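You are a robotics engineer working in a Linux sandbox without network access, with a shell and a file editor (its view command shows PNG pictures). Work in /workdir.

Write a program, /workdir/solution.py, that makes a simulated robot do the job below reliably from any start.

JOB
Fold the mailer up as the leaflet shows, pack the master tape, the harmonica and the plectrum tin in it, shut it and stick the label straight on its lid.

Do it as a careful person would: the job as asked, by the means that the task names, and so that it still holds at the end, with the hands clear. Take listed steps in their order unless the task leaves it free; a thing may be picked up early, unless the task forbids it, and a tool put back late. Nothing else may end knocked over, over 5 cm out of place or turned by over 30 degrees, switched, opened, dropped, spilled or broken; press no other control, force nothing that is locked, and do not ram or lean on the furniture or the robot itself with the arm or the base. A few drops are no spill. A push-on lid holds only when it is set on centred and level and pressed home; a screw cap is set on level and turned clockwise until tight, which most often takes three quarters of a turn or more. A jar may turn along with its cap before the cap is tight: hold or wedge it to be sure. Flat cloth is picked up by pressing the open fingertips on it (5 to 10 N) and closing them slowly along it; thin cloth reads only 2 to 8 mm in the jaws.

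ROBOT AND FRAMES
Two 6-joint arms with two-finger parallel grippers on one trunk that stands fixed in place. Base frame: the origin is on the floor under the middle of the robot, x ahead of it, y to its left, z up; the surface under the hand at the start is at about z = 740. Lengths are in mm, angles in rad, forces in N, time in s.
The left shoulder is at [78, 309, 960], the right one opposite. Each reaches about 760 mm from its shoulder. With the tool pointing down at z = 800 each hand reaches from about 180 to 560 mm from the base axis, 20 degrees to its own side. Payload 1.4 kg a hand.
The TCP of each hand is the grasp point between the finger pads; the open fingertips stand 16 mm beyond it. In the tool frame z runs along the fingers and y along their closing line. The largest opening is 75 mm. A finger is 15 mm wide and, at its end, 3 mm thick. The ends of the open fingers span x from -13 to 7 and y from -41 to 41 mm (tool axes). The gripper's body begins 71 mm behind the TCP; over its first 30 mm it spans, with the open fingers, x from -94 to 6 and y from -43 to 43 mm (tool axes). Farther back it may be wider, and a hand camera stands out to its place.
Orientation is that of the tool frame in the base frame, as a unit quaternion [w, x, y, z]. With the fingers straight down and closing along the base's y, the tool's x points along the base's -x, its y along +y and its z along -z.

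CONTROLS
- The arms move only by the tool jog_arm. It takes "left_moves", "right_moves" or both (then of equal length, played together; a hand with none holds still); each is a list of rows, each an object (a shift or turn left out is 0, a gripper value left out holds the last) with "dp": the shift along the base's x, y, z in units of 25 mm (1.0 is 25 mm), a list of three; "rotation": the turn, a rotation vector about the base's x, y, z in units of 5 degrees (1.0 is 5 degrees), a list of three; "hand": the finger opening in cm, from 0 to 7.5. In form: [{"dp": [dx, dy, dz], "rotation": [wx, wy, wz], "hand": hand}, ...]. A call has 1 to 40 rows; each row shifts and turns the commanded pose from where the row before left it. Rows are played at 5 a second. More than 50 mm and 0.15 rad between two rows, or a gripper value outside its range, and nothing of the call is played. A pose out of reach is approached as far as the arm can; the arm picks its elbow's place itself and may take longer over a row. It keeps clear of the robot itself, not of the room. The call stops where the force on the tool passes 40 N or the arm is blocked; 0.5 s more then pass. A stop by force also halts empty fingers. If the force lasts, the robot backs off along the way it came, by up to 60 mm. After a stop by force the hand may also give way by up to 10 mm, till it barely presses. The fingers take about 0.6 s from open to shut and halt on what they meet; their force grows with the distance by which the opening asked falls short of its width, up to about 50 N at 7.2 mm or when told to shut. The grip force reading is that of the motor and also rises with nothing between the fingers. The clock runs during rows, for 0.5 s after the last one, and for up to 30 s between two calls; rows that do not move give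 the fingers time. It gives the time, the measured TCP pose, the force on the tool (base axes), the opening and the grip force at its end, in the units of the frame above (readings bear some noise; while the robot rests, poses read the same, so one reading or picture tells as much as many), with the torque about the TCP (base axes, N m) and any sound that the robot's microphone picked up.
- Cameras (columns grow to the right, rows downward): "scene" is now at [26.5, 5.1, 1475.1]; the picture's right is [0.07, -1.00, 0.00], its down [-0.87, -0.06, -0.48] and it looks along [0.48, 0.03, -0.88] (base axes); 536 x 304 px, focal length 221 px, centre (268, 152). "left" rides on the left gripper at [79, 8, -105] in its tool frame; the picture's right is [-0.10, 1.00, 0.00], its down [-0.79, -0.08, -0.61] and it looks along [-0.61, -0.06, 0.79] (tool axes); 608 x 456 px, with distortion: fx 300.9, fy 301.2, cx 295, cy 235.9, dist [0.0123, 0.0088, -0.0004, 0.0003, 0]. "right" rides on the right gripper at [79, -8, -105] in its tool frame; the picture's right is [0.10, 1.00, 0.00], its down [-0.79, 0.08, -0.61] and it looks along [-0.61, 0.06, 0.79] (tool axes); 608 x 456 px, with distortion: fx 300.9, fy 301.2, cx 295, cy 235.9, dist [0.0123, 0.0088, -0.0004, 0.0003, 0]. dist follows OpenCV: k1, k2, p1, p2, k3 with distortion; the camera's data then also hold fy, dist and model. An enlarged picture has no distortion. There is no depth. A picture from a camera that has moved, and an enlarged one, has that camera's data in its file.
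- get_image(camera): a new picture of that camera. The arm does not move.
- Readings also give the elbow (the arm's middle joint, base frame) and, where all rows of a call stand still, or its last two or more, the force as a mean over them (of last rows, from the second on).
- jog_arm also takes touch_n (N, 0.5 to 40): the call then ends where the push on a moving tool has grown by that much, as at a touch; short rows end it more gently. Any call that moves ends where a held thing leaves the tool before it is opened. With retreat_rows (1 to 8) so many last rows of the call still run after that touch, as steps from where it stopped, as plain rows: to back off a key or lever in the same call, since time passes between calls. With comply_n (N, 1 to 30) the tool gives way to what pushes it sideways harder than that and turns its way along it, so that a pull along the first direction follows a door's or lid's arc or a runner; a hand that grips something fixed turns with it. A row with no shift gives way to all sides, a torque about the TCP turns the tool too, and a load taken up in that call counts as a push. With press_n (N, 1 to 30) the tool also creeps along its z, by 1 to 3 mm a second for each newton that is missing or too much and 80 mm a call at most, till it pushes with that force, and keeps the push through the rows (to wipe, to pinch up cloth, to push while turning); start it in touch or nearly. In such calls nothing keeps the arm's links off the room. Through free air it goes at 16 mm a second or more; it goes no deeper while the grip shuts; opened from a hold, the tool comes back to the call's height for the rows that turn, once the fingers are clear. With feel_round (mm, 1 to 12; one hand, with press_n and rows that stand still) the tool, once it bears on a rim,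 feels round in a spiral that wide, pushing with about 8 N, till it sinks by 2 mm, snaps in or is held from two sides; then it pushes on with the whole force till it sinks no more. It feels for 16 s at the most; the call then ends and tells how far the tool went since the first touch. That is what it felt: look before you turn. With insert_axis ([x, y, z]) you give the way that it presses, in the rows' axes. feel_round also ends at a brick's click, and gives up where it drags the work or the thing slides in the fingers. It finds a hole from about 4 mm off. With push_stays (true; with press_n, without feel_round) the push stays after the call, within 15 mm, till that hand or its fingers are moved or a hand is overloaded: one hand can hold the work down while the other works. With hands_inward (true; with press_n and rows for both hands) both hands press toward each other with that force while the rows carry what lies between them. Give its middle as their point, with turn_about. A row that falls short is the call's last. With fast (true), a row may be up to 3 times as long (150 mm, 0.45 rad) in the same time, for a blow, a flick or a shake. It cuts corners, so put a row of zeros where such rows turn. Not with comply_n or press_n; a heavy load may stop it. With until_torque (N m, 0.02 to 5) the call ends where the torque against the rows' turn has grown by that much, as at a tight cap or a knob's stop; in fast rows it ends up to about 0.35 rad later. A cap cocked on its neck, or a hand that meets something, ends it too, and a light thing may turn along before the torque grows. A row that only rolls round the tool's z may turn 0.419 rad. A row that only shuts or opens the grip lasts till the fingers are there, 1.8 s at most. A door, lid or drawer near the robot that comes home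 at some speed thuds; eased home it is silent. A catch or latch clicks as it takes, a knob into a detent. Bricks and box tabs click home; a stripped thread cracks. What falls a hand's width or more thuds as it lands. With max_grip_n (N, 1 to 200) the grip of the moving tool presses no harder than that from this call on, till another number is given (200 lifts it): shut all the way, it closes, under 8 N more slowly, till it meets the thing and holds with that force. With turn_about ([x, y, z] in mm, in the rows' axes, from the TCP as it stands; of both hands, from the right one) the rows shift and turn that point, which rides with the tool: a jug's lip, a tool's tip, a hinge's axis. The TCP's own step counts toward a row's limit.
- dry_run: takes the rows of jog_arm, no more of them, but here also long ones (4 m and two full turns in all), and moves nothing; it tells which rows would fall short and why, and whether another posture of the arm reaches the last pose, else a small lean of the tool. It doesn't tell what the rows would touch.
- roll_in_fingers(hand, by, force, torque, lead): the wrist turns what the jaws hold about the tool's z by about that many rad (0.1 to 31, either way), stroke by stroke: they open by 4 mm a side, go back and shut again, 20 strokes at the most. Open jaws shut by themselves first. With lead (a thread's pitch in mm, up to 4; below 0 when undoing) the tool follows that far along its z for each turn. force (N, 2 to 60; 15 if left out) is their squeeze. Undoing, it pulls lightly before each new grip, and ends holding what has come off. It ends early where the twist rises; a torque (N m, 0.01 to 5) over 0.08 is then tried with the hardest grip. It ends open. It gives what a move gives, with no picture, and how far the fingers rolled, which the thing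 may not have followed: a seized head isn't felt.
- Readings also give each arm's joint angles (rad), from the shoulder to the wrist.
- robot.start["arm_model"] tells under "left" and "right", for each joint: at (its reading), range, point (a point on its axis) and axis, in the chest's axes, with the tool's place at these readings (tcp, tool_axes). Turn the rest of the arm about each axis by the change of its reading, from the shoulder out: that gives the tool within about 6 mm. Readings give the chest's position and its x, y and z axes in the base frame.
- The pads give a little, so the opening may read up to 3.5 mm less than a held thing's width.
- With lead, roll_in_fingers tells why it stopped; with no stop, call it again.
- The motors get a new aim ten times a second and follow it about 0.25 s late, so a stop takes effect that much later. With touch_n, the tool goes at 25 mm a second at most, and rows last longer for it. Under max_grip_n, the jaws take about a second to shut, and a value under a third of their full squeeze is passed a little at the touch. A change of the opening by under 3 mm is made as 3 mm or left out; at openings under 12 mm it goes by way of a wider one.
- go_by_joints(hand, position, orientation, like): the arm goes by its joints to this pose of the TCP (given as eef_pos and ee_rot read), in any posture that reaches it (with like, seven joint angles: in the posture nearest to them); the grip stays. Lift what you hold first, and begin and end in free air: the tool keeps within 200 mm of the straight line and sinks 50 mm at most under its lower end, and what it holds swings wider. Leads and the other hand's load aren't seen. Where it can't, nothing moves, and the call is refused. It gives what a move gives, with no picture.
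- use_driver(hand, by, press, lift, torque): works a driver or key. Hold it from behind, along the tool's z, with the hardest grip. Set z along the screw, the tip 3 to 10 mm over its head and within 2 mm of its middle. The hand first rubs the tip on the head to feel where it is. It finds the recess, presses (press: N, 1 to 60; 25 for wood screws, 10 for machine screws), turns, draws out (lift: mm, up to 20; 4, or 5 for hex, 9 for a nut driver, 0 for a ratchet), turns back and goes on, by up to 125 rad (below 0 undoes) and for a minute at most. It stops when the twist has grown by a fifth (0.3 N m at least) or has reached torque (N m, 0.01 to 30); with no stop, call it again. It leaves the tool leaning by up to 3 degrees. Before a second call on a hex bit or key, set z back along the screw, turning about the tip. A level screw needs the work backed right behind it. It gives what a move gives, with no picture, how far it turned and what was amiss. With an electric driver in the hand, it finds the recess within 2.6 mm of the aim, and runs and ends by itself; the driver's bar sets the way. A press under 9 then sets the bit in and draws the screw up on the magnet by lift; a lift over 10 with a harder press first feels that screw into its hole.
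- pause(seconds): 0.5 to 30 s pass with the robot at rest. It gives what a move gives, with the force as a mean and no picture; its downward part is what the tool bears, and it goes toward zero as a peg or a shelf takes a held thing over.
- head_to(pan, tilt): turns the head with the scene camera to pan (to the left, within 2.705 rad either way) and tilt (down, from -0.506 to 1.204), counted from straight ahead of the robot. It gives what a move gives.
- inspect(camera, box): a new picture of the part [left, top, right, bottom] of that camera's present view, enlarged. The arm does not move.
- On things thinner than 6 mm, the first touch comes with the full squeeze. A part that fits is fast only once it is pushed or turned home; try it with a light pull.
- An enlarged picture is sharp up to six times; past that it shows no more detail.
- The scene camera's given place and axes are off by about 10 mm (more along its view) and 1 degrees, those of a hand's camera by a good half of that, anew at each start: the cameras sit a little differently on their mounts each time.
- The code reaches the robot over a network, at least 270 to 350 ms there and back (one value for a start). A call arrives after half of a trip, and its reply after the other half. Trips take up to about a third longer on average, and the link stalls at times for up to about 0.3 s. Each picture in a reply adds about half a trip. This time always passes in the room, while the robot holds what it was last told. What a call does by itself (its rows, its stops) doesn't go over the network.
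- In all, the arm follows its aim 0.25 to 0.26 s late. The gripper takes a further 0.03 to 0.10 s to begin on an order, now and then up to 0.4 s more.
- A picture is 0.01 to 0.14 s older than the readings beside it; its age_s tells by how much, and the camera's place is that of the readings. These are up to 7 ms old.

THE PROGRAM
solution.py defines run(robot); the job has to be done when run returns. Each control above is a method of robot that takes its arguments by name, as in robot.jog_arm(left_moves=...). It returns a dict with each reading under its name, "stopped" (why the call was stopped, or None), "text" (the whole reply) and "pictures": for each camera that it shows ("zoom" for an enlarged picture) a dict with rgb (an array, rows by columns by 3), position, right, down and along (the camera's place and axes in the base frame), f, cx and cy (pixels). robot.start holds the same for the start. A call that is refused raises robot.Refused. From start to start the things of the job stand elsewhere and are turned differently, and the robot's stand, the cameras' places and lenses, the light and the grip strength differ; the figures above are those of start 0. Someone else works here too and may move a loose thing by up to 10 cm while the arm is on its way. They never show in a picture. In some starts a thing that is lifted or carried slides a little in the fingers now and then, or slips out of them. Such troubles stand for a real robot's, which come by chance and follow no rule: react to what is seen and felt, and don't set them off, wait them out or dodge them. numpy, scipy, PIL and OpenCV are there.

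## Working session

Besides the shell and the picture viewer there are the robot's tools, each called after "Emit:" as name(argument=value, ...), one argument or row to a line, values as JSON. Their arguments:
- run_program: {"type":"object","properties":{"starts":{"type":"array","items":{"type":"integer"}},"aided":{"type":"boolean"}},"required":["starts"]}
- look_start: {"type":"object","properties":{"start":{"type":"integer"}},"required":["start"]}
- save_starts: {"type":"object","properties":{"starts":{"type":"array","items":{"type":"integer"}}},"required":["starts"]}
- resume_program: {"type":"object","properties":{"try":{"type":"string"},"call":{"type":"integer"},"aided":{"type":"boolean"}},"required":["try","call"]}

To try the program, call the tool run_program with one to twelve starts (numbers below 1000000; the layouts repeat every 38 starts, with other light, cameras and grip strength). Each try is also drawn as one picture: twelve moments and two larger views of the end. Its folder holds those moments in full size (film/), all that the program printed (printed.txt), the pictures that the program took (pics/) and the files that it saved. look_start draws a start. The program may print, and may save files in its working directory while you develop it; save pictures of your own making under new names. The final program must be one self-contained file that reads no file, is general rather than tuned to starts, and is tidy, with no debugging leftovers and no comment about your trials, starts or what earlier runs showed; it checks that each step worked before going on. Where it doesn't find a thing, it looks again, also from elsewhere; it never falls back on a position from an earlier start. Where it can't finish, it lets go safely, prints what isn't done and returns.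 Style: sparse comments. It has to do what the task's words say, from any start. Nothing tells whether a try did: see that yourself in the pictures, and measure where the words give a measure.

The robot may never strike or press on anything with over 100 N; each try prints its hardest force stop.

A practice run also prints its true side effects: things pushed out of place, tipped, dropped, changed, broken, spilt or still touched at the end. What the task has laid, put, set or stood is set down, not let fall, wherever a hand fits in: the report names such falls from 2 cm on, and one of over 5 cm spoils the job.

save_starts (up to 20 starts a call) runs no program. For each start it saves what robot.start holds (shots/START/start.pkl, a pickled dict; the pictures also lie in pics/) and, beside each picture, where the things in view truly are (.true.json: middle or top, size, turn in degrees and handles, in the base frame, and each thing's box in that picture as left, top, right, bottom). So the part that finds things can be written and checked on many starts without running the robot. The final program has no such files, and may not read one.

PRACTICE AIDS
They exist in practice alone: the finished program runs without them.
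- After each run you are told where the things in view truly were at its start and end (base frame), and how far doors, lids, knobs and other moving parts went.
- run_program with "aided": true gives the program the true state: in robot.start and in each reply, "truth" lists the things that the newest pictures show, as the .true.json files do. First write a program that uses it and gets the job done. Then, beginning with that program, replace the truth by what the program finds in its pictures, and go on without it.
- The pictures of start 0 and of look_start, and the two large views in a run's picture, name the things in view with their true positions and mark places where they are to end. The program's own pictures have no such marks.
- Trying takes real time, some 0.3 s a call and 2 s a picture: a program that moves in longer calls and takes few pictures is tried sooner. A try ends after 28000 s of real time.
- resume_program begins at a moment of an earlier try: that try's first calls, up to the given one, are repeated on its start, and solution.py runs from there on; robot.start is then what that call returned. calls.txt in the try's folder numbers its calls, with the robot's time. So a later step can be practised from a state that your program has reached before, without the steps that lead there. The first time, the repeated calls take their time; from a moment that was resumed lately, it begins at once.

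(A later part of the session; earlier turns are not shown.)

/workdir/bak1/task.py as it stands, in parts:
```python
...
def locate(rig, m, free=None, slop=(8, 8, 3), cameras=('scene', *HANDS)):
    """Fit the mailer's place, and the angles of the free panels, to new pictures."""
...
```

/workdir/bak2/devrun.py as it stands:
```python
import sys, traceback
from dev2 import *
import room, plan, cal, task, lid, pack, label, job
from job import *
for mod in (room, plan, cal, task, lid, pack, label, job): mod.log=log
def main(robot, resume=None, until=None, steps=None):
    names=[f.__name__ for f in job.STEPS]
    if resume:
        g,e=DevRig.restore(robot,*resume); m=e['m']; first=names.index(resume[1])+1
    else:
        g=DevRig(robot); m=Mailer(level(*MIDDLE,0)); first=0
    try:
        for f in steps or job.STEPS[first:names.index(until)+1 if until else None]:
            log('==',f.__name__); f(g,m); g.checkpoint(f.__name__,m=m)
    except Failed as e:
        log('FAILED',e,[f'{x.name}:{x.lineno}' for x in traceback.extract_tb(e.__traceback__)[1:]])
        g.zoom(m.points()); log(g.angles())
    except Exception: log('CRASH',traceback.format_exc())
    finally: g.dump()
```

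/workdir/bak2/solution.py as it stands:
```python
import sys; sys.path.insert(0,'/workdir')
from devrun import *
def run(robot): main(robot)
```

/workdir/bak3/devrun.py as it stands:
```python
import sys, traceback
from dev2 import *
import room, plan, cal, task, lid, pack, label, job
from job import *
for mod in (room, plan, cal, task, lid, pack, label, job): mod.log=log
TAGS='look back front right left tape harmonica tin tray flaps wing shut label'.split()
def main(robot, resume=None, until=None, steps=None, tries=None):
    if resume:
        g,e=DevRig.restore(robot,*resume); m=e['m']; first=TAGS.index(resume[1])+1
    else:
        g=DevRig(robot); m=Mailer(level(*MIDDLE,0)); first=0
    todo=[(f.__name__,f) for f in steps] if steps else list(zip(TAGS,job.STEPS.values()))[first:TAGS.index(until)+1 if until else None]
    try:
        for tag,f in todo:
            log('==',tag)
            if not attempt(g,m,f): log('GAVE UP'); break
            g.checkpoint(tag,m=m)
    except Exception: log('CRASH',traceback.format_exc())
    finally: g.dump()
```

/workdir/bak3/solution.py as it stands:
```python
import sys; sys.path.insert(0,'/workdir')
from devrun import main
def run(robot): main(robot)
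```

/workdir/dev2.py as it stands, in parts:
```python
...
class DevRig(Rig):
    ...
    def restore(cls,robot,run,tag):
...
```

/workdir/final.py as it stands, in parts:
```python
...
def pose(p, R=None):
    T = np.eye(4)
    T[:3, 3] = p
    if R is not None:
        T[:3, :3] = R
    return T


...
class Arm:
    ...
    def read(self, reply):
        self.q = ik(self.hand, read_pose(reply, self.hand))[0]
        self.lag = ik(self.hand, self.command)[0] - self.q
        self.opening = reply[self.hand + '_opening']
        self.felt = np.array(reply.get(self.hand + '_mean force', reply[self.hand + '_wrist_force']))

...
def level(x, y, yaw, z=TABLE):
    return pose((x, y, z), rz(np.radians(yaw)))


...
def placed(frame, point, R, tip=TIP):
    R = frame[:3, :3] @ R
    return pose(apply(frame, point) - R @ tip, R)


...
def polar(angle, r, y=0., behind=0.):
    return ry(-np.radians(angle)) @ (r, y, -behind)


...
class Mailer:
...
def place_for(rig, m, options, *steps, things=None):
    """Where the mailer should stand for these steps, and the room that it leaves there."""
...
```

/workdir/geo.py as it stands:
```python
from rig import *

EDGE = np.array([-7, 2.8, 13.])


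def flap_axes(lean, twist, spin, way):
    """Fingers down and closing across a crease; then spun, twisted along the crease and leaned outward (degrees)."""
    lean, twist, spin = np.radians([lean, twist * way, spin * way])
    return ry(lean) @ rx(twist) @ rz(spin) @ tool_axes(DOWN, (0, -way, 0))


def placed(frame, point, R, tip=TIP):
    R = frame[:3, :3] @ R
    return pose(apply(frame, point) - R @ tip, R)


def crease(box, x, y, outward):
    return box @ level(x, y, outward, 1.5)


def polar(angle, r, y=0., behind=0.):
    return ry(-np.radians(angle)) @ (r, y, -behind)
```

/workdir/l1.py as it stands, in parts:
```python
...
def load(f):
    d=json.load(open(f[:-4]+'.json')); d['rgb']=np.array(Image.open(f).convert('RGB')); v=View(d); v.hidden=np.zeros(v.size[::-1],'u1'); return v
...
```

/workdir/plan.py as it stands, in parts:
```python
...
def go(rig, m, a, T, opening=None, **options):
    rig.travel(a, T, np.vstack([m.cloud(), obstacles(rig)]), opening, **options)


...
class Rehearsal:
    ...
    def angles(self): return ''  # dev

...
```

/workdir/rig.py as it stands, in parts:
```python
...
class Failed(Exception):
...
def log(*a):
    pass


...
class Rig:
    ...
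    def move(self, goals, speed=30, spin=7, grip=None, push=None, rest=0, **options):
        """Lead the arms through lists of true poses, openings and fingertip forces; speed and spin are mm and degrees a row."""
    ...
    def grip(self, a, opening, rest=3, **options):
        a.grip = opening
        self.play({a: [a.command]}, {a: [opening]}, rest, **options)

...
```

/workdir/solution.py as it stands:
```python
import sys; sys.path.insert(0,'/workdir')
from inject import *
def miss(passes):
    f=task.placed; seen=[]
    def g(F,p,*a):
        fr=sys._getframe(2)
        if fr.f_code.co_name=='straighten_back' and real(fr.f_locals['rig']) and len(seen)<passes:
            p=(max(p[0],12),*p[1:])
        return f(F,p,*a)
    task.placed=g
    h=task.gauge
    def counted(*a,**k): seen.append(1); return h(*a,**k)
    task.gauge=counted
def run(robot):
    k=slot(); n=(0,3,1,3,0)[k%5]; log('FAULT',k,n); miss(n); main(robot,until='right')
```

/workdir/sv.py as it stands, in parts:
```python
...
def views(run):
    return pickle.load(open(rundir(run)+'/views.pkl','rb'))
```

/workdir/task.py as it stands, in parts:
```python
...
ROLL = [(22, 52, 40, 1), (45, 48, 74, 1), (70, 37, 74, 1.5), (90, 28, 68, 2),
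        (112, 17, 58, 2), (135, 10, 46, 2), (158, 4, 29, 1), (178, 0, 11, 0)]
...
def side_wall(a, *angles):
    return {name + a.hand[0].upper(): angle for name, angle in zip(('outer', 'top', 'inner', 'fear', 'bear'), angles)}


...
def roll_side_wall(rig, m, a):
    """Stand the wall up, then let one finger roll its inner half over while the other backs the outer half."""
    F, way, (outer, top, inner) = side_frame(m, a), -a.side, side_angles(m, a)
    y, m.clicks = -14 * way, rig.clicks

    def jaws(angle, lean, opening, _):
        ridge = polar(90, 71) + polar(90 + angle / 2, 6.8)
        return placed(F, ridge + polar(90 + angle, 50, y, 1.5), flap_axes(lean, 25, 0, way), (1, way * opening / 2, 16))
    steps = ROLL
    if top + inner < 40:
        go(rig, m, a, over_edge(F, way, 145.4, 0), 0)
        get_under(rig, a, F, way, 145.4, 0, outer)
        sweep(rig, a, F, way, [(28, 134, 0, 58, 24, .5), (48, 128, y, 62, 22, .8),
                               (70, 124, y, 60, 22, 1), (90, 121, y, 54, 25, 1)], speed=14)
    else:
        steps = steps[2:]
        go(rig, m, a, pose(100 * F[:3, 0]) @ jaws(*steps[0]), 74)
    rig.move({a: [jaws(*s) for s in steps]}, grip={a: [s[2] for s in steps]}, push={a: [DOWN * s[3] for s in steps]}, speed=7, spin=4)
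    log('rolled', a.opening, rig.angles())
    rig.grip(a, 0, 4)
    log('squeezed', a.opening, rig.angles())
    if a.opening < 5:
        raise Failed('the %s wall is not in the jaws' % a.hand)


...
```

```bash
cd /workdir; grep -n "" runs/094_start133/log.txt | sed -n '/FAILED the right wall did not/,$p' | cut -c1-260 | head -50
```

```text
279:FAILED the right wall did not click home ['right_wall:131', 'right_work:118', 'make_side_wall:262', 'latch_side_wall:252'] @432,120,1,-93 back=67.5 front=88.1 outerL=0.6 bearR=89.1 fearR=90.3 innerR=113.3 outerR=89.3 topR=37.4
280:  TIGHT 312 hands 30 joint margins [37.2 59.8]
281:  TIGHT 313 hands 17 joint margins [37.2 57.3]
282:  TIGHT 314 hands 18 joint margins [37.  57.2]
283:travel left (0, 0, 0, 1) 35 2 359 [38, 65]
284:travel right (0, 0, 10, 1) 35 37 837 [28, 65]
285:locate [427.8 113.9] -92.99 {'outerR': 1, 'topR': 1, 'innerR': 1} moved [-1.4 -2.4 -0.8] 449 1308
286:locate [427.8 113.9] -92.99 {'outerR': 1, 'topR': 1, 'innerR': 1} moved [-1.4 -2.4 -0.8] 449 1308
287:locate [428.4 114.2] -93.01 {'outerR': 42, 'topR': 0, 'innerR': 0} moved [-1.7 -1.8 -0.8] 514 1259
288:locate [428.5 114. ] -92.94 {'outerR': 52, 'topR': 0, 'innerR': 77} moved [-1.5 -1.7 -0.7] 541 1174
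289:locate [429.6 113.6] -92.87 {'outerR': 49, 'topR': 37, 'innerR': 66} moved [-1.2 -0.7 -0.6] 780 1241
290:locate [428.2 114.3] -93.04 {'outerR': 93, 'topR': 90, 'innerR': 90} moved [-1.8 -2.  -0.8] 538 1308
291:   truth [431.0, 121.0, 741.0] -93.0 @431,121,0,-93 front=73.2 bearL=-0.6 wingL=0.2 fearR=90.3
292:place 595 [430.  57.] -91.0 room 25
293:passing 108.51
294:travel left (0, 0, 0, 1) 35 2 344 [65, 65]
295:  TIGHT 321 hands 498 joint margins [ 3.7 36.7]
296:travel right (0, 0, 36, 1) 35 39 754 [65, 4]
297:  TIGHT 322 hands 267 joint margins [ 3.3 48.7]
298:locate [426.9 117.1] -93.7 {} moved [-3.4 -2.9 -0.8] 428 754
299:  TIGHT 326 hands 254 joint margins [ 3.3 53.9]
300:  TIGHT 327 hands 258 joint margins [ 3.3 55.6]
301:pinch 2.0 @439,127,0,-94 back=76.2 front=89.1 lid=-0.4 bearR=88.7 fearR=94.4 innerR=72.6 outerR=51.3 topR=29.5
302:  TIGHT 328 hands 297 joint margins [ 3.3 60.1]
303:  TIGHT 329 hands 301 joint margins [ 3.3 58.8]
304:  TIGHT 330 hands 310 joint margins [ 3.3 51.9]
305:travel left (0, 0, 0, 1) 35 2 344 [65, 65]
306:travel right (0, 0, 0, 1) 35 2 657 [3, 65]
307:locate [442.6  66.3] -90.29 {'back': 76, 'lid': 0, 'front': 87} moved [-9.5 12.4  0.7] 890 1174
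308:   truth [444.0, 74.0, 741.0] -91.0 @444,74,0,-91 front=79.1 bearL=-0.6 wingL=0.2 topR=29.0
309:place 1 [442.6  66.3] -90.29 room 25
310:travel left (0, 0, 0, 1) 35 2 419 [65, 22]
311:locate [442.8  65.6] -90.23 {} moved [0.7 0.2 0.1] 651 985
312:front pinch 2.7 @443,73,1,-91 back=74.6 front=87.7 bearL=-0.6 bearR=88.5 fearR=94.3 innerR=68.7 outerR=42.4
313:travel right (0, 0, 0, 1) 35 2 786 [65, 17]
314:straight @442,72,5,-92 back=84.1 front=92.4 lid=-0.5 bearR=88.5 fearR=94.3 innerR=68.7 outerR=42.6 topR=29.0
315:mismatch [(55, 68024), (59, 62003), (63, 54993), (67, 48845), (71, 41708), (75, 31148), (79, 20068), (83, 20501), (87, 29657), (91, 37487), (95, 42922)]
316:gauge {'back': 83} @442,72,1,-92 back=82.2 front=87.6 outerL=0.7 bearR=88.5 fearR=94.3 innerR=68.7 outerR=43.6 topR=29.0
317:travel right (0, 0, 10, 1) 35 17 538 [8, 31]
318:  TIGHT 351 hands 22 joint margins [47.7 55.1]
319:rolled 67.1 @446,75,3,-89 back=91.7 front=87.9 outerL=0.7 lid=-1.3 bearR=137.4 fearR=94.3 innerR=124.1 wingR=-3.0 outerR=86.4 topR=-13.3
320:  TIGHT 352 hands 22 joint margins [47.8 55.1]
321:squeezed 66.7 @446,75,3,-89 back=91.7 front=87.8 lid=-1.3 bearR=135.4 fearR=94.3 innerR=124.1 wingR=-3.0 outerR=86.6 topR=-13.0
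322:  TIGHT 353 hands 22 joint margins [47.8 54.9]
323:  TIGHT 354 hands 16 joint margins [50.  68.1]
324:  TIGHT 355 hands 16 joint margins [50. 67.]
325:again 65.9 @457,84,0,-86 back=91.7 front=86.2 outerL=0.7 bearR=127.8 fearR=94.3 innerR=126.4 wingR=-2.7 outerR=86.8 topR=-13.9
326:  TIGHT 356 hands 15 joint margins [50.  66.2]
327:latch 0 66.3 0 @460,80,1,-89 back=85.9 front=85.0 outerL=0.5 bearR=89.9 fearR=87.3 innerR=108.6 wingR=-1.4 outerR=76.0 topR=8.5
328:latch -4 67.1 0 @460,80,0,-89 back=85.9 front=85.0 outerL=0.5 bearR=89.9 fearR=87.3 innerR=108.6 wingR=-1.4 outerR=76.0 topR=8.6
```

```bash
cd /workdir; grep -n "ROLL" *.py | grep -v "^final\|^[a-z][0-9]" | head; grep -n "def polar" -A8 *.py | grep -v "^final" | head -14; grep -n "def flap_axes" -A14 task.py; grep -n "def placed" -A8 task.py; grep -n "def side_frame" -A5 task.py; grep -n "def sweep" -A14 task.py; grep -n "def get_under" -A16 task.py; sed -n 262,345p job.py
```

```text
task.py:3:ROLL = [(22, 52, 40, 1), (45, 48, 74, 1), (70, 37, 74, 1.5), (90, 28, 68, 2),
task.py:207:    steps = ROLL
--
geo.py:21:def polar(angle, r, y=0., behind=0.):
geo.py-22-    return ry(-np.radians(angle)) @ (r, y, -behind)
133:def side_frame(m, a):
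134-    """The crease of the side wall on this arm's side; y runs toward the lid on the right, toward the front on the left."""
135-    return crease(m.T, -83.3 * a.side, 0, 90 + 90 * a.side)
136-
137-
138-def fold_ear(rig, m, a, end):
54:def sweep(rig, a, F, way, steps, **options):
55-    """Push a flap round its crease; a step is (angle, radius, place along the crease, lean, twist, force)."""
56-    poses = [placed(F, polar(angle, r, y, 2), flap_axes(lean, twist, 0, way)) for angle, r, y, lean, twist, _ in steps]
57-    rig.move({a: poses}, push={a: [flap_normal(F, s[0]) * s[5] for s in steps]}, **options)
58-    log('sweep', steps[-1], rig.angles())
59-
60-
61-def fold_back_wall(rig, m):
62-    L, R = rig.arms
63-    F = crease(m.T, 0, 56.5, 90)
64-    rest = tip_pose(apply(m.T, (0, -12, 2)), hand_axes(L, 55))
65-    go(rig, m, L, raised(rest, 70), 0)
66-    go(rig, m, R, over_edge(F, 1, 245, 5), 0)
67-    confirm(rig, m)
68-    hold(rig, L, rest, 18)
24:def get_under(rig, a, F, way, reach, y, angle):
25-    """Press a fingertip against the edge of a flat flap, then twist it: friction lifts the flap and the tip's corner gets under it."""
26-    tip, inward = EDGE * (1, way, 1), -F[:3, 0]
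27-
28-    def at(x, z, lean, twist=-10, spin=7):
29-        return placed(F, (x, y, z), flap_axes(lean, twist, spin, way), tip)
30-
31-    def felt():
32-        x, _, z = apply(inv(F) @ a.at, tip)
33-        return np.hypot(x, z), z
34-    if angle > 10:
35-        return rig.move({a: at(reach + 5, 25, 42, 25, 2)}, speed=15)
36-    for lean, low in ((13, -3), (9, -1.5), (16, -3), (11, -5), (5, -3), (13, -1.5)):
37-        rig.move({a: at(reach + 11, 16, lean)}, speed=20)
38-        rig.move({a: [at(reach + 9, z, lean) for z in (8, low)]}, push={a: [0 * UP, DOWN]}, speed=5)
39-        rig.move({a: at(reach - 3, low, lean)}, push={a: 3 * inward + 1.5 * DOWN}, rest=1)
40-        r, table = felt()
    if min(m.angles['lid'], m.angles['tuck']) < 80:
        raise Failed('the lid did not stay shut')
    m.latched.append('lid')


def stick_label(rig, m):
    L, R = rig.arms
    if label_on_lid(rig, m) is None:
        if rig.label_plan is None or L.opening > .8:
            go(rig, m, L, park_pose(L), rest=1)
            note_label(rig, find(rig, m, LABEL, TABLE + 75, rig.label[:3, 3]))
            rig.label_plan = plan_label(rig, m)
            take_label(rig, m, *rig.label_plan[:2])
        locate(rig, m, hands=('right',))
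        go(rig, m, R, park_pose(R))
        lay_label(rig, m, *rig.label_plan[::2])
    press_label(rig, m)
    stand_by(rig, m)
    locate(rig, m)
    T = label_on_lid(rig, m)
    if T is None or abs(wrap(yaw_of(T), 180)) > 5:
        raise Failed('the label is not straight on the lid')


STEPS = {'look round': look_round, 'fold the back wall up': back_wall, 'fold the front wall up': front_wall,
         'make the right wall': right_wall, 'make the left wall': left_wall,
         **{'pack the ' + thing.name: partial(pack_thing, thing) for thing in (TAPE, HARMONICA, TIN)}, 'put the tray back': return_tray,
         'fold the tuck flap and the right wing': right_flaps, 'fold the left wing': wings, 'shut the lid': shut,
         'stick the label on': stick_label}


def put_back(rig, m, a):
    with suppress(Failed):
        if len(a.load) and (a is rig.left or a.opening > 10):
            go(rig, m, a, raised(a.source, 45))
            rig.move({a: a.source}, speed=8, rest=1)
            rig.grip(a, a.opening + 8)
    a.load = a.load[:0]


def get_clear(rig, m, for_good):
    """Put back what is carried, the label only when giving up, and draw the hands away, the one that holds the mailer last."""
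    for a in (rig.working, rig.arms[rig.working is rig.left]):
        if for_good or a is rig.right:
            put_back(rig, m, a)
        on_wall = a.contact is RAIL or m.doubts and a is rig.working
        opening = min(a.opening + (60 if on_wall else 25), 75) if a.opening > .8 else 0
        a.contact = TIP
        with suppress(Failed):
            rig.move({a: a.at}, push={a: 0 * UP}, grip={a: opening}, rest=3, max_grip_n=200)
        with suppress(Failed):
            if cKDTree(np.vstack([m.cloud(), obstacles(rig)])).query(apply(a.at, hand_points(round(a.opening))))[0].min() < 30:
                rig.move({a: raised(backed(a.aim, 55), 25)}, speed=12)
    for a in rig.arms:
        with suppress(Failed):
            stand_by(rig, m, a)


def look_again(rig, m, from_afar=False):
    at_lid = 'tuck' in m.angles and 'lid' not in m.latched
    for a in rig.arms * (from_afar and not at_lid):
        go(rig, m, a, park_pose(a), rest=1)
    doubts = [dict(lid=lid, tuck=tuck) for lid, tuck in LID_STATES] if at_lid else m.doubts
    locate(rig, m, {name: 10 for doubt in doubts for name in doubt}, (15, 15, 6), rivals=doubts)
    if at_lid and m.angles['lid'] <= 18:
        gauge(rig, m, *map(wing, rig.arms))
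    m.doubts = []


def attempt(rig, m, step):
    for again in range(TRIES):
        try:
            if again and step is not look_round:
                look_again(rig, m, again % 2 == 0)
            step(rig, m)
            return True
        except Exception as trouble:
            print('Trouble:', trouble)
            log('FAILED', trouble, [f'{x.name}:{x.lineno}' for x in __import__('traceback').extract_tb(trouble.__traceback__)[1:]], rig.angles())
            get_clear(rig, m, again == TRIES - 1)
    return False


def run(robot):
```

```bash
cd /workdir; sed -n 150,205p task.py | head -5; grep -n "def drag" -A26 task.py rig.py arm.py | head -60; grep -n "def slide\b\|def slide(" -A22 task.py; grep -n "def slide_blank" -A14 task.py; grep -n "" runs/094_start133/calls.txt | sed -n 340,353p | cut -c1-200; grep -h "rolled" runs/0[6-9]*/log.txt | awk '$2>22' | cut -c1-200 | head -20
```

```text
    def push(angle, force):
        x, _, y = polar(angle + 90, force)
        return F[:3, :3] @ (x, -y * end * way, 0)
    clear = 16 if end > 0 else 24
    go(rig, m, a, raised(at(0, 85, clear), 25), 0)
340:340 778.5 s jog_arm
341:341 780.4 s jog_arm
342:342 782.3 s jog_arm
343:343 785.5 s jog_arm
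344:344 790.8 s jog_arm
345:345 792.9 s jog_arm
346:346 795.2 s jog_arm
347:347 795.6 s inspect
348:348 796.1 s get_image
349:349 796.7 s get_image
350:350 801.3 s jog_arm
351:351 807.9 s jog_arm
352:352 809.9 s jog_arm
353:353 811.5 s jog_arm
rolled 67.1 @446,75,3,-89 back=91.7 front=87.9 outerL=0.7 lid=-1.3 bearR=137.4 fearR=94.3 innerR=124.1 wingR=-3.0 outerR=86.4 topR=-13.3
rolled 27.6 @432,9,0,-90 back=86.9 front=86.9 fearL=-0.4 outerL=0.6 bearR=91.5 fearR=92.1 innerR=128.9 outerR=90.4 topR=18.9
```

```bash
cd /workdir; sed -n 1,23p task.py; grep -n "def flap_axes" -A14 geo.py model.py plan.py arm.py rig.py| head -24; grep -n "def placed" -A6 geo.py model.py plan.py arm.py rig.py; grep -n "def drag" -A26 *.py | grep -v "^final\|^bak" | head -34; grep -n "def slide(" -A26 *.py | grep -v "^final" | head -50; grep -h "rolled" runs/*/log.txt | awk '$2>22' | cut -c1-200 | head -20; grep -l "did not click" runs/*/printed.txt | tail -20
```

```text
from cal import *

ROLL = [(22, 52, 40, 1), (45, 48, 74, 1), (70, 37, 74, 1.5), (90, 28, 68, 2),
        (112, 17, 58, 2), (135, 10, 46, 2), (158, 4, 29, 1), (178, 0, 11, 0)]


def hold(rig, a, T, force=16):
    rig.move({a: raised(T, 14)}, speed=20)
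    rig.move({a: [T, T]}, push={a: [DOWN * 0, DOWN * force]}, speed=6, rest=1)


def let_go(rig, a, *then):
    rig.move({a: [a.aim, raised(a.aim, 8), *then]}, push={a: [DOWN * 2, DOWN * 0]}, speed=20)


def flap_normal(F, angle):
    return F[:3, :3] @ polar(angle + 90, 1)


def over_edge(F, way, reach, y):
    return placed(F, (reach + 10, y, 70), flap_axes(9, -10, 7, way), EDGE * (1, way, 1))


geo.py:6:def flap_axes(lean, twist, spin, way):
geo.py-7-    """Fingers down and closing across a crease; then spun, twisted along the crease and leaned outward (degrees)."""
geo.py-8-    lean, twist, spin = np.radians([lean, twist * way, spin * way])
geo.py-9-    return ry(lean) @ rx(twist) @ rz(spin) @ tool_axes(DOWN, (0, -way, 0))
geo.py-10-
geo.py-11-
geo.py-12-def placed(frame, point, R, tip=TIP):
geo.py-13-    R = frame[:3, :3] @ R
geo.py-14-    return pose(apply(frame, point) - R @ tip, R)
geo.py-15-
geo.py-16-
geo.py-17-def crease(box, x, y, outward):
geo.py-18-    return box @ level(x, y, outward, 1.5)
geo.py-19-
geo.py-20-
geo.py:12:def placed(frame, point, R, tip=TIP):
geo.py-13-    R = frame[:3, :3] @ R
geo.py-14-    return pose(apply(frame, point) - R @ tip, R)
geo.py-15-
geo.py-16-
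geo.py-17-def crease(box, x, y, outward):
geo.py-18-    return box @ level(x, y, outward, 1.5)
--
plan.py:189:def drag_forces(track):
plan.py-190-    return np.array([11 * (DOWN + .5 * unit(d + 1e-6)) for d in np.gradient(track, axis=0)])
plan.py-191-
plan.py-192-
plan.py:193:def drag(rig, poses):
plan.py-194-    """Press the fingertips on the card and slide it over the table."""
plan.py-195-    rig.move({a: raised(p[0], 14) for a, p in poses.items()}, speed=20)
plan.py-196-    rig.move({a: [p[0]] * 2 for a, p in poses.items()}, push={a: [DOWN * 0, DOWN * 11] for a in poses}, speed=6, rest=1)
plan.py-197-    rig.move(poses, push={a: drag_forces([apply(T, TIP) for T in p]) for a, p in poses.items()}, speed=11, rest=2)
plan.py-198-    rig.move({a: [raised(p[-1], z) for z in (0, 6, 70)] for a, p in poses.items()}, push={a: [DOWN * 2, DOWN * 0] for a in poses}, speed=20)
cal.py:165:def slide(rig, m, end, poses):
cal.py-166-    for a, p in poses.items():
cal.py-167-        go(rig, m, a, raised(p[0], 70), 0, rest=1)
cal.py-168-    confirm(rig, m)
cal.py-169-    drag(rig, poses)
cal.py-170-    m.T = end
cal.py-171-    stand_by(rig, m, *poses)
cal.py-172-    locate(rig, m, slop=(20, 20, 8))
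cal.py-173-
cal.py-174-
cal.py-175-def slide_blank(rig, m, goal):
cal.py-176-    slide(rig, m, *press_spots(rig, m, slide_path(rig, m, goal)))
cal.py-177-
cal.py-178-
cal.py-179-def slide_by_floor(rig, m, goal):
cal.py-180-    path = [m.T, *slide_path(rig, m, goal)[:7]]
cal.py-181-    touch = inv(m.T) @ tip_pose(apply(m.T, (0, -5, 2)), hand_axes(rig.left, 42))
cal.py-182-    slide(rig, m, path[-1], {rig.left: [T @ touch for T in path]})
--
rolled 67.1 @446,75,3,-89 back=91.7 front=87.9 outerL=0.7 lid=-1.3 bearR=137.4 fearR=94.3 innerR=124.1 wingR=-3.0 outerR=86.4 topR=-13.3
rolled 27.6 @432,9,0,-90 back=86.9 front=86.9 fearL=-0.4 outerL=0.6 bearR=91.5 fearR=92.1 innerR=128.9 outerR=90.4 topR=18.9
runs/076_start14/printed.txt
runs/076_start25/printed.txt
runs/078_start14/printed.txt
runs/091_start156/printed.txt
runs/094_start133/printed.txt
runs/094_start18/printed.txt
```

```bash
cd /workdir; grep -n "" runs/094_start4/log.txt | sed -n '/CHECKPOINT look/,/FAILED/p' | cut -c1-220 | tail -22; grep -l "passed its limit" runs/08[5-9]*/printed.txt runs/09*/printed.txt; cat devrun.py | head -70
```

```text
55:CHECKPOINT look call 55 t 101.5
56:== back
57:place 595 [378. 171.] -171.0 room 24.8
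58:passing 47.41
59:spots 6 12 [-135    0    2] [190   0   2] 17.16 8.0 275.81
60:travel left (0, 0, 0, 1) 35 2 500 [65, 65]
61:travel right (0, 0, 0, 1) 35 2 632 [65, 65]
62:locate [476.   89.7] -72.91 {} moved [-0.6  0.5 -0. ] 648 662
63:STOPPED 63 stopped in row 26 (right hand): the force on the tool passed its limit at 40 N (the readings are from after the stop); the commanded pose is now the measured one
64:FAILED stopped in row 26 (right hand): the force on the tool passed its limit at 40 N (the readings are from after the stop); the commanded pose is now the measured one ['back_wall:100', 'bring:85', 'slide_blank:176',
runs/085_start118/printed.txt
runs/085_start120/printed.txt
runs/086_start118/printed.txt
runs/087_start129/printed.txt
runs/091_start156/printed.txt
runs/094_start156/printed.txt
runs/094_start4/printed.txt
import sys, traceback
from dev2 import *
import see, room, plan, cal, task, lid, pack, label, job
from job import *
for mod in (see, room, plan, cal, task, lid, pack, label, job): mod.log=log
TAGS='look back front right left tape harmonica tin tray flaps wing shut label'.split()
def main(robot, resume=None, until=None, steps=None, tries=None):
    if resume:
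        g,e=DevRig.restore(robot,*resume); m=e['m']; first=TAGS.index(resume[1])+1
    else:
        g=DevRig(robot); m=Mailer(level(*MIDDLE,0)); first=0
    todo=[(f.__name__,f) for f in steps] if steps else list(zip(TAGS,job.STEPS.values()))[first:TAGS.index(until)+1 if until else None]
    try:
        for tag,f in todo:
            log('==',tag)
            if not attempt(g,m,f): log('GAVE UP'); break
            g.checkpoint(tag,m=m)
    except Exception: log('CRASH',traceback.format_exc())
    finally: g.dump()
def which(robot, cands):
    """pick the (run, tag, ...) whose checkpoint matches robot.start"""
    def miss(c):
        d,_=pickle.load(open(rundir(c[0])+f'/cp_{c[1]}.pkl','rb'))
        return sum(np.abs(np.subtract(d['reply'][k],robot.start[k])).sum() for k in ('time','left_eef_pos','right_eef_pos'))
    return min(cands,key=miss)
```

```bash
cd /workdir; grep -n "" runs/094_start133/log.txt | sed -n '380,$p' | grep -v "TIGHT\|latch " | cut -c1-230 | head -60; sed -n 108,160p cal.py; sed -n 1,80p dev2.py
```

```text
380:again 64.7 @459,76,1,-90 back=81.8 front=84.7 outerL=0.6 bearR=88.6 fearR=94.4 innerR=91.3 wingR=-1.3 outerR=65.6 topR=6.9
381:STOPPED 400 stopped in row 3 (right hand): the held thing left the tool; the commanded pose is now the measured one
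406:FAILED the right wall did not click home ['right_wall:131', 'right_work:118', 'make_side_wall:262', 'latch_side_wall:252'] @460,78,0,-90 back=80.8 front=82.8 outerL=0.4 bearR=88.6 fearR=91.5 innerR=103.5 wingR=-1.2 outerR=47.2
407:travel left (0, 0, 0, 1) 35 2 412 [29, 65]
408:travel right (0, 0, 29, 1) 35 36 794 [11, 65]
409:travel left (0, 0, 0, 1) 35 2 344 [65, 65]
411:travel right (0, 0, 0, 1) 35 2 344 [65, 65]
413:locate [463.8  74.1] -88.83 {'outerR': 41, 'topR': 44, 'innerR': 64} moved [-7.9 21.1  1.5] 395 849
414:locate [464.5  74.7] -89.17 {'outerR': 2, 'topR': 0, 'innerR': 0} moved [-8.6 21.8  1.1] 201 780
415:locate [463.8  75.3] -89.03 {'outerR': 45, 'topR': 1, 'innerR': 2} moved [-9.1 21.1  1.3] 288 790
416:locate [462.7  75.5] -88.94 {'outerR': 45, 'topR': 2, 'innerR': 79} moved [-9.3 20.1  1.3] 369 778
417:locate [463.6  74.2] -88.86 {'outerR': 42, 'topR': 37, 'innerR': 70} moved [-8.  21.   1.4] 353 832
418:locate [464.3  75.9] -89.09 {'outerR': 93, 'topR': 90, 'innerR': 90} moved [-9.7 21.7  1.2] 292 791
419:locate [466.2  73.9] -88.7 {'outerR': 41, 'topR': 47, 'innerR': 66} moved [-2.6 -1.4  1.6] 441 852
420:locate [466.1  74.1] -88.8 {'outerR': 4, 'topR': 0, 'innerR': 0} moved [-2.8 -1.6  1.5] 264 773
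421:locate [466.3  75.9] -88.55 {'outerR': 45, 'topR': 1, 'innerR': 1} moved [-4.6 -1.3  1.7] 331 796
422:locate [465.8  75.1] -88.86 {'outerR': 45, 'topR': 2, 'innerR': 79} moved [-3.9 -1.9  1.4] 369 762
423:locate [466.2  74. ] -88.72 {'outerR': 42, 'topR': 42, 'innerR': 69} moved [-2.7 -1.4  1.6] 436 853
424:locate [466.4  76.5] -88.56 {'outerR': 96, 'topR': 90, 'innerR': 90} moved [-5.2 -1.3  1.7] 335 787
425:   truth [450.0, 82.0, 741.0] -90.0 @450,82,0,-90 front=72.6 bearL=-0.5 wingL=0.2
426:place 595 [430.  57.] -91.0 room 25
427:passing 101.05
428:place 1 [466.2  73.9] -88.7 room 25
429:travel left (0, 0, 0, 1) 35 2 461 [65, 22]
431:locate [464.5  74.5] -89.07 {} moved [-0.6 -1.7 -0.4] 387 774
434:FAILED the left hand missed the front wall ['right_wall:131', 'right_work:113', 'hold_front:180', 'check_pinch:112'] @450,82,0,-90 back=75.1 front=72.6 bearL=-0.5 wingL=0.2 lid=-0.4 bearR=88.5 fearR=91.5
438:travel left (0, 0, 0, 1) 35 2 423 [38, 65]
440:travel right (0, 0, 0, 1) 35 2 347 [65, 65]
441:locate [463.6  74.1] -89.22 {} moved [-0.3 -2.6 -0.5] 512 1254
442:locate [463.7  74. ] -89.23 {} moved [-0.2 -2.6 -0.5] 504 1248
443:locate [463.9  73.9] -89.19 {} moved [-0.1 -2.4 -0.5] 503 1258
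444:FAILED the mailer could not be made out ['look_again:325', 'locate:142'] @450,82,0,-90 front=72.6 bearL=-0.5 wingL=0.2 innerR=74.4
445:travel left (0, 0, 0, 1) 35 2 2 [65, 65]
446:travel right (0, 0, 0, 1) 35 2 2 [65, 65]
447:travel left (0, 0, 0, 1) 35 2 344 [65, 65]
449:travel right (0, 0, 0, 1) 35 2 344 [65, 65]
451:locate [465.   74.4] -88.69 {} moved [-0.5 -1.2  0. ] 417 935
452:locate [465.9  74.3] -88.69 {} moved [-0.4 -0.3  0. ] 471 943
453:locate [466.1  74.2] -88.64 {} moved [-0.4 -0.1  0.1] 470 938
454:   truth [450.0, 82.0, 741.0] -90.0 @450,82,0,-90 front=72.6 bearL=-0.5 wingL=0.2
455:place 595 [430.  57.] -91.0 room 25
456:passing 101.05
457:place 1 [466.1  74.2] -88.64 room 25
458:travel left (0, 0, 0, 1) 35 2 461 [65, 22]
460:locate [464.5  74.6] -89.0 {} moved [-0.4 -1.6 -0.4] 409 789
463:FAILED the left hand missed the front wall ['right_wall:131', 'right_work:113', 'hold_front:180', 'check_pinch:112'] @450,82,0,-90 back=75.1 front=72.6 bearL=-0.5 wingL=0.2 lid=-0.4 bearR=88.5 fearR=91.5
467:travel left (0, 0, 0, 1) 35 2 424 [37, 65]
469:travel right (0, 0, 0, 1) 35 2 346 [65, 65]
470:locate [463.9  73.9] -89.2 {} moved [ 0.2 -2.2 -0.6] 507 1258
471:locate [463.9  74. ] -89.24 {} moved [ 0.2 -2.2 -0.6] 518 1265
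472:locate [464.   73.9] -89.23 {} moved [ 0.3 -2.1 -0.6] 518 1266
473:FAILED the mailer could not be made out ['look_again:325', 'locate:142'] @450,82,0,-90 front=72.6 bearL=-0.5 wingL=0.2 innerR=74.4
474:travel left (0, 0, 0, 1) 35 2 2 [65, 65]
475:travel right (0, 0, 0, 1) 35 2 3 [65, 65]
476:travel left (0, 0, 0, 1) 35 2 344 [65, 65]
478:travel right (0, 0, 0, 1) 35 2 344 [65, 65]
480:locate [465.   74.4] -88.72 {} moved [-0.2 -1.1 -0.1] 421 941
481:locate [465.7  74. ] -88.66 {} moved [-4.8 -0.3 -0. ] 421 942
482:locate [466.1  74.2] -88.65 {} moved [-4.9  0.1 -0. ] 464 938
483:FAILED the mailer could not be made out ['look_again:325', 'locate:142'] @450,82,0,-90 front=72.6 bearL=-0.5 wingL=0.2
    return len(a.sightings) >= 5


def refine(m, views, free, slop):
    k = 3 + len(free)

    def state(x):
        angles = {**m.angles, **{n: m.angles.get(n, 0) + d for n, d in zip(free, x[3:])}}
        return m.T @ level(*x[:3], 0), angles, [v.T @ nudge(x[k + 6 * i:]) for i, v in enumerate(views)]
    loose = [s for i in range(len(views)) for s in ([1.5] * 3 + [.4] * 3 if i else [1] * 3 + [.1] * 3)]
    x, _, good, total = fit(views, state, [*slop, *free.values(), *loose], (30, 20, 12, 7, 4, 3))
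    m.T, m.angles, _ = state(x)
    log('locate', m.T[:2, 3], yaw_of(m.T), {n: round(m.angles[n]) for n in free}, 'moved', x[:3], good, total)
    return good / max(total, 40)


def sight_mailer(rig, guesses, free, slop, hands):
    """The guess that fits new pictures best, and the share of its outline that shows in them."""
    views = [rig.zoom(np.vstack([g.points() for g in guesses])), *map(rig.look, hands)]
    return max(((g, refine(g, views, free, slop)) for g in guesses), key=lambda o: o[1])


def locate(rig, m, free=None, slop=(8, 8, 3), hands=HANDS, rivals=(), least=.5):
    """Fit the mailer's place and the angles of the free panels, which may also stand as in the rivals. Returns how far it was off."""
    for reach, turn in ((0, 0), (150, 60), (300, 180)):
        start = Mailer(m.T, m.angles)
        if reach:
            seek(rig.look('scene'), start, reach, turn)
        seen, share = sight_mailer(rig, [Mailer(start.T, {**m.angles, **r}) for r in ({}, *rivals)], free or {}, slop, hands)
        if share > (.5 if reach else least):
            moved = seen.distance(m.T)
            m.T, m.angles = seen.T, seen.angles
            log('   truth', rig.truth.get('mailer', {}).get('centre'), rig.truth.get('mailer', {}).get('yaw'), rig.angles())
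            return moved
    raise Failed('the mailer could not be made out')


def gauge(rig, m, *names, choices=range(0, 101, 4)):
    """Find the angles of these panels at which the mailer's silhouette matches the teal in new pictures best."""
    def mismatch(name, angle):
        return sum(np.sum((silhouette(v, m.T, {**m.angles, name: angle}) != v.teal) & (v.hidden == 0)) for v in views)
    spread = Mailer(m.T, {**m.angles, **dict.fromkeys(names, choices[0])})
    views = [rig.zoom(np.vstack([m.points(), spread.points()])), *map(rig.look, HANDS)]
    for name in names:
        log('mismatch', [(angle, int(mismatch(name, angle))) for angle in (range(55, 96, 4) if name == 'back' else ())])
        m.angles[name] = min(choices, key=lambda angle: mismatch(name, angle))
    log('gauge', {n: m.angles[n] for n in names}, rig.angles())


def confirm(rig, m):
    """With the hands poised over it, the mailer has to be where it was."""
    if not isinstance(rig, Rehearsal):
        seen, share = sight_mailer(rig, [Mailer(m.T, m.angles)], {}, (8, 8, 3), HANDS)
import pickle, os, time, sys
import rig as R_
from rig import *
np.set_printoptions(precision=1, suppress=True, linewidth=200)
def log(*a):
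    f=sys._getframe(1)
    if type(f.f_locals.get('rig')).__name__=='Rehearsal': return
    with open('log.txt', 'a') as f: print(*[round(float(x),2) if isinstance(x,(float,np.floating)) else x for x in a], file=f)
R_.log=log
SHORT={'mailer front wall':'front','mailer back wall':'back','mailer lid':'lid','mailer tuck flap':'tuck'}
for s_,n_ in (('left','L'),('right','R')):
    for a_,b_ in (('outer wall','outer'),('wall top','top'),('inner wall','inner'),('front ear','fear'),('back ear','bear'),('lid wing','wing')): SHORT[f'mailer {s_} {a_}']=b_+n_
def rundir(run):
    import glob
    return f'/workdir/runs/{run}' if os.path.isdir(f'/workdir/runs/{run}') else sorted(glob.glob(f'/workdir/runs/{run}*'))[-1]
class DevRig(Rig):
    def __init__(self, robot):
        self.n=0; self.rec=[]; self.truth={t['name']:t for t in robot.start.get('truth',[])}; self.views=[]
        super().__init__(robot)
    def call(self,name,**k):
        r=super().call(name,**k); self.n+=1
        for t in r.get('truth',[]): self.truth[t['name']]=dict(t,n=self.n)
        if r.get('stopped'): log('STOPPED',self.n,r['stopped'])
        if name=='jog_arm':
            for l in r['text'].split('\n'):
                if not l.startswith(('stops so far','stopped in','truth','time','left_','right_','chest','head','left joints','right joints')): log('  TEXT',self.n,l[:200])
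        return r
    def look(self,*a,**k):
        v=super().look(*a,**k)
        self.views.append(dict(n=self.n,cam=a[0],T=v.T.copy(),f=v.f,c=v.c,k=v.k,rgb=v.rgb,hidden=v.hidden,wood=v.wood,truth=dict(self.truth),arms=[(x.at,x.opening,x.q) for x in self.arms]))
        return v
    def play(self,*a,**k):
        try: super().play(*a,**k)
        finally: self.note()
    def note(self):
        import check
        A=[check.arm_balls(x.hand,x.at,x.opening) for x in self.arms]; d=check.ball_gap(A[0][0],A[1][0]); mg=[np.degrees(min((x.q-Q_LOW).min(),(Q_HIGH-x.q).min())) for x in self.arms]
        if d<30 or min(mg)<4: log('  TIGHT',self.n,'hands',round(d),'joint margins',np.array(mg))
        self.rec.append(dict(n=self.n,t=self.reply['time'],arms=[dict(q=x.q,lag=x.lag,at=x.at,aim=x.aim,felt=x.felt,push=x.push,way=x.way,cmd=x.command) for x in self.arms],reply={a:b for a,b in self.reply.items() if a not in('pictures','truth')}))
    def show(self,a,tag=''):
        log(tag,self.n,a.hand[0],'tip',apply(a.at,TIP),'err',apply(a.at,TIP)-apply(a.aim,TIP),'lag',np.degrees(a.lag),'F',a.felt,'open',a.opening)
    def watch(self,tag): self.look('left')
    def angles(self):
        t=self.truth.get('mailer',{}); c=t.get('centre',[0,0,0])
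        return (f"@{c[0]:.0f},{c[1]:.0f},{c[2]-741:.0f},{t.get('yaw',0):.0f} " if t.get('n',0)>=self.n-1 else '')+' '.join(f"{SHORT[n]}={t['now']}" for n, t in sorted(self.truth.items()) if 'now' in t and n in SHORT and t.get('n',0)>=self.n-1 and abs(t['now'])>.15)
    def dump(self):
        pickle.dump(self.rec,open('rec.pkl','wb')); pickle.dump(self.views,open('views.pkl','wb'))
    def checkpoint(self,tag,**extra):
        d={k:v for k,v in self.__dict__.items() if k not in('robot','rec','views')}
        pickle.dump((d,extra),open(f'cp_{tag}.pkl','wb')); log('CHECKPOINT',tag,'call',self.n,'t',self.reply['time'])
    @classmethod
    def restore(cls,robot,run,tag):
        import glob
        d,extra=pickle.load(open(rundir(run)+f'/cp_{tag}.pkl','rb'))
        self=cls.__new__(cls); self.__dict__.update(d); self.robot=robot; self.rec=[]; self.views=[]
        for a in self.arms: a.lost=a.contact is TIP or np.allclose(a.contact,TIP); a.contact=TIP if a.lost else RAIL
        extra['m'].doubts=[]
        if not hasattr(extra['m'],'latched'): extra['m'].latched=[h for h in HANDS if extra['m'].angles.get('outer'+h[0].upper(),0)>75]
        if run[:3]<='076': self.tray_home=None; self.clicks=d.get('clicks',0)
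        return self,extra
def load_view(d):
    v=View(dict(rgb=d['rgb'],position=d['T'][:3,3],right=d['T'][:3,0],down=d['T'][:3,1],along=d['T'][:3,2],f=d['f'][0],fy=d['f'][1],cx=d['c'][0]+.5,cy=d['c'][1]+.5,dist=d['k']))
    v.hidden=d['hidden']; v.wood=d.get('wood'); return v

def tool_at(box,point,z,x,tip=TIP):
    R=box[:3,:3]@tool_axes(z,x)
    return pose(apply(box,point)-R@np.array(tip,float),R)
```

```bash
cd /workdir; grep -n "" runs/094_start133/calls.txt | sed -n 306,320p; ls runs/094_start133 runs/093_start156 | head -40; cat runs/093_start156/solution.py 2>/dev/null | head -40
```

```text
306:306 708.6 s jog_arm
307:307 710.7 s jog_arm
308:308 712.5 s jog_arm
309:309 714.2 s jog_arm
310:310 716.0 s jog_arm
311:311 718.1 s jog_arm
312:312 720.2 s jog_arm
313:313 722.6 s jog_arm
314:314 724.9 s jog_arm
315:315 727.2 s jog_arm
316:316 730.2 s jog_arm
317:317 734.9 s jog_arm
318:318 735.4 s inspect
319:319 735.9 s get_image
320:320 736.5 s get_image
runs/093_start156:
calls.txt
film
film.png
pics
printed.txt
solution.py

runs/094_start133:
calls.txt
cp_back.pkl
cp_front.pkl
cp_look.pkl
film
film.png
log.txt
pics
printed.txt
rec.pkl
solution.py
views.pkl
import numpy as np
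def run(robot):
    print({k:v for k,v in robot.start.items() if k.endswith(('eef_pos','ee_rot','force','angles'))})
    robot.get_image(camera='right'); robot.get_image(camera='left')
    robot.inspect(camera='scene',box=[190,80,370,200])
```

```bash
cd /workdir; python3 - <<'E'
import re
s=open('task.py').read()
s=s.replace("""        (112, 17, 58, 2), (135, 10, 46, 2), (158, 4, 29, 1), (178, 0, 11, 0)]
""","""        (112, 17, 58, 2), (135, 10, 46, 2), (158, 4, 29, 1), (178, 0, 11, 0)]
ROLL_ON = [(42, 60, 74, 0, 48), (70, 45, 58, 1, 38), (90, 28, 51, 2, 38), (112, 17, 47, 2, 40), *ROLL[5:]]
""")
s=s.replace("""    def jaws(angle, lean, opening, _):
        ridge = polar(90, 71) + polar(90 + angle / 2, 6.8)
        return placed(F, ridge + polar(90 + angle, 50, y, 1.5),""","""    def jaws(angle, lean, opening, _, radius=50):
        ridge = polar(90, 71) + polar(90 + angle / 2, 6.8)
        return placed(F, ridge + polar(90 + angle, radius, y, 1.5),""")
s=s.replace("""        steps = steps[2:]
        go(rig, m, a, pose(100 * F[:3, 0]) @ jaws(*steps[0]), 74)
""","""        # A half rolled wall is scooped up from outside and taken nearer to its ridge.
        steps = ROLL_ON
        outside, under = (pose(F[:3, :3] @ (x, 0, -12)) @ jaws(*steps[0]) for x in (76, 38))
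        go(rig, m, a, outside, 74)
        rig.move({a: under}, speed=10)
""")
s=s.replace("""    rig.grip(a, 0, 4)
    log('squeezed', a.opening, rig.angles())
    if a.opening < 5:
""","""    if a.opening > 45:
        raise Failed('the %s wall did not roll over' % a.hand)
    rig.grip(a, 0, 4)
    log('squeezed', a.opening, rig.angles())
    if a.opening < 5:
""")
open('task.py','w').write(s)
s=open('job.py').read()
s=s.replace("""    locate(rig, m, {name: 10 for doubt in doubts for name in doubt}, (15, 15, 6), rivals=doubts)
""","""    free = {name: 10 for doubt in doubts for name in doubt}
    if 'front' in m.angles and not m.latched:
        m.angles.update({name: min(m.angles[name], SPRUNG) for name in ('front', 'back')})
        free.update(front=8, back=8)
    locate(rig, m, free, (15, 15, 6), rivals=doubts)
""")
open('job.py','w').write(s)
E
sed -n 1,12p job.py; cat z3.py | head -40; grep -n "class Rehearsal" -A45 plan.py room.py rig.py | cut -d- -f3- | head -90
```

```text
from label import *
from contextlib import suppress
from functools import partial

HEAD_POSES = ((0, 1.), (.4, .9), (-.4, .9))
LID_STATES = ((0, 0), (0, 60), (20, 62), (37, 65), (54, 58), (70, 103), (90, 88))
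TRIES = 7


def find(rig, m, thing, z, near=None):
    """Look for a thing outside the mailer: near a place, over the whole table from the head, then from the hands."""
    for eye in (None,) * (near is not None) + HEAD_POSES + tuple(rig.arms):
from devrun import *
import glob
class Rb: start=None
for mod in (see, room, plan, cal, task, lid, pack, label, job): mod.log=lambda *a:0
for d in sorted(glob.glob('runs/083*')):
    if not os.path.exists(d+'/cp_wing.pkl'): continue
    g,e=DevRig.restore(Rb(),d[5:],'wing'); m=e['m']
    r=place_for(g,m,[(0,m.T)],shut_mailer)[1]; T,b=place_for(g,m,places(433,-93,-92),shut_mailer)
    g,e=DevRig.restore(Rb(),d[5:],'left'); m2=e['m']
    things = np.vstack([obstacles(g), tray_solid(g.tray if g.tray_home is None else g.tray_home)])
    U,c=place_for(g, m2, places(433, -93, -92), fold_right_flaps, fold_loose_wing, shut_mailer, things=things)
    print(d[5:],m.T[:2,3],round(yaw_of(m.T)),'room',round(r,1),'best',T[:2,3],round(yaw_of(T)),round(b),'| all',U[:2,3],round(yaw_of(U)),round(c),flush=True)
plan.py:59:class Rehearsal:
    """Stands in for the rig: moves nothing, and keeps the least room that a piece of work leaves."""

    def __init__(self, rig, m, tree, needed):
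        vars(self).update(vars(rig), things=dict(rig.things), m=m, tree=tree, needed=needed, room=ROOM, heard=0)
        self.left, self.right = self.arms = [copy(a) for a in rig.arms]
        for a in self.arms:
            a.__class__ = Phantom

    @property
    def clicks(self):
        self.heard += 2
        return self.heard

    def angles(self): return ''  # dev

    def note(self, room):
        self.room = min(self.room, room)
        if self.room <= self.needed:
            raise Cramped

    def move(self, goals, grip=None, push=None, **_):
        for a, opening in (grip or {}).items():
            self.grip(a, np.max(opening))
        for a, poses in goals.items():
            poses, pushes = np.reshape(poses, (-1, 4, 4)), np.reshape((push or {}).get(a, a.push), (-1, 3))
            for i, T in enumerate(poses):
                a.aim, a.push = T, pushes[min(i, len(pushes) - 1)]
                self.note(room_at(self.tree, a, T, a.opening, a.push))

    def travel(self, a, goal, _, opening=None, **__):
        self.move({a: goal}, {a: a.opening if opening is None else opening}, {a: 0 * UP})

    def lead(self, a, steps, *_, **__):
        for T, push in steps:
            self.move({a: T}, push={a: push})
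            self.note(spare_reach(a, T))

    def grip(self, a, opening, *_, **__):
        a.opening = max(opening, 5)


def choose(rig, m, work, options, things=None):
    """Rehearse the work for (cost, arguments) options; returns the arguments that leave most room for their cost, and that room."""
    tree, best = cKDTree(obstacles(rig) if things is None else things), (-np.inf, None, None)
    for cost, arguments in sorted(options, key=lambda o: o[0]):
```

```bash
cd /workdir; sed -i 's/^TRIES = 7/SPRUNG = 76  # Angle of a folded front or back wall that nothing holds.\nTRIES = 7/' job.py
cat > z4.py <<'E'
from devrun import *
import glob
class Rb: start=None
for mod in (see, room, plan, cal, task, lid, pack, label, job): mod.log=lambda *a:0
for run in ('094_start133','094_start18','094_start120'):
    g,e=DevRig.restore(Rb(),run,'front'); m=e['m']
    for hand,place in (('right',level(430,57,-91)),('right',level(430,-3,-91)),('right',level(430,117,-91)),('left',level(420,-75,-92)),('left',level(420,-15,-92))):
        a=getattr(g,hand); out=[]
        for ang in ((0,0,0),(48,30,70)):
            mm=Mailer(place,{**m.angles,'front':88,'back':83,**side_wall(a,*ang,82,82)})
            def work(rig,m): roll_side_wall(rig,m,getattr(rig,hand))
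            out.append(round(place_for(g,mm,[(0,place)],work)[1],1))
        print(run,hand,place[:2,3],out,flush=True)
# locate after failure
V=pickle.load(open('runs/094_start133/views.pkl','rb'))
print([(d['n'],d['cam']) for d in V if d['n']>315])
E
timeout 200 python3 z4.py
```

```text
Traceback (most recent call last):
  File "/workdir/z4.py", line 12, in <module>
    out.append(round(place_for(g,mm,[(0,place)],work)[1],1))
                     ~~~~~~~~~^^^^^^^^^^^^^^^^^^^^^^^
  File "/workdir/plan.py", line 129, in place_for
    (T,), room = choose(rig, m, work, [(cost, (T,)) for cost, T in options], things)
                 ~~~~~~^^^^^^^^^^^^^^^^^^^^^^^^^^^^^^^^^^^^^^^^^^^^^^^^^^^^^^^^^^^^^
  File "/workdir/plan.py", line 109, in choose
    work(trial, trial.m, *arguments)
    ~~~~^^^^^^^^^^^^^^^^^^^^^^^^^^^^
  File "/workdir/plan.py", line 128, in work
    step(rig, m)
    ~~~~^^^^^^^^
  File "/workdir/z4.py", line 11, in work
    def work(rig,m): roll_side_wall(rig,m,getattr(rig,hand))
                     ~~~~~~~~~~~~~~^^^^^^^^^^^^^^^^^^^^^^^^^
  File "/workdir/task.py", line 223, in roll_side_wall
    raise Failed('the %s wall did not roll over' % a.hand)
rig.Failed: the right wall did not roll over
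```

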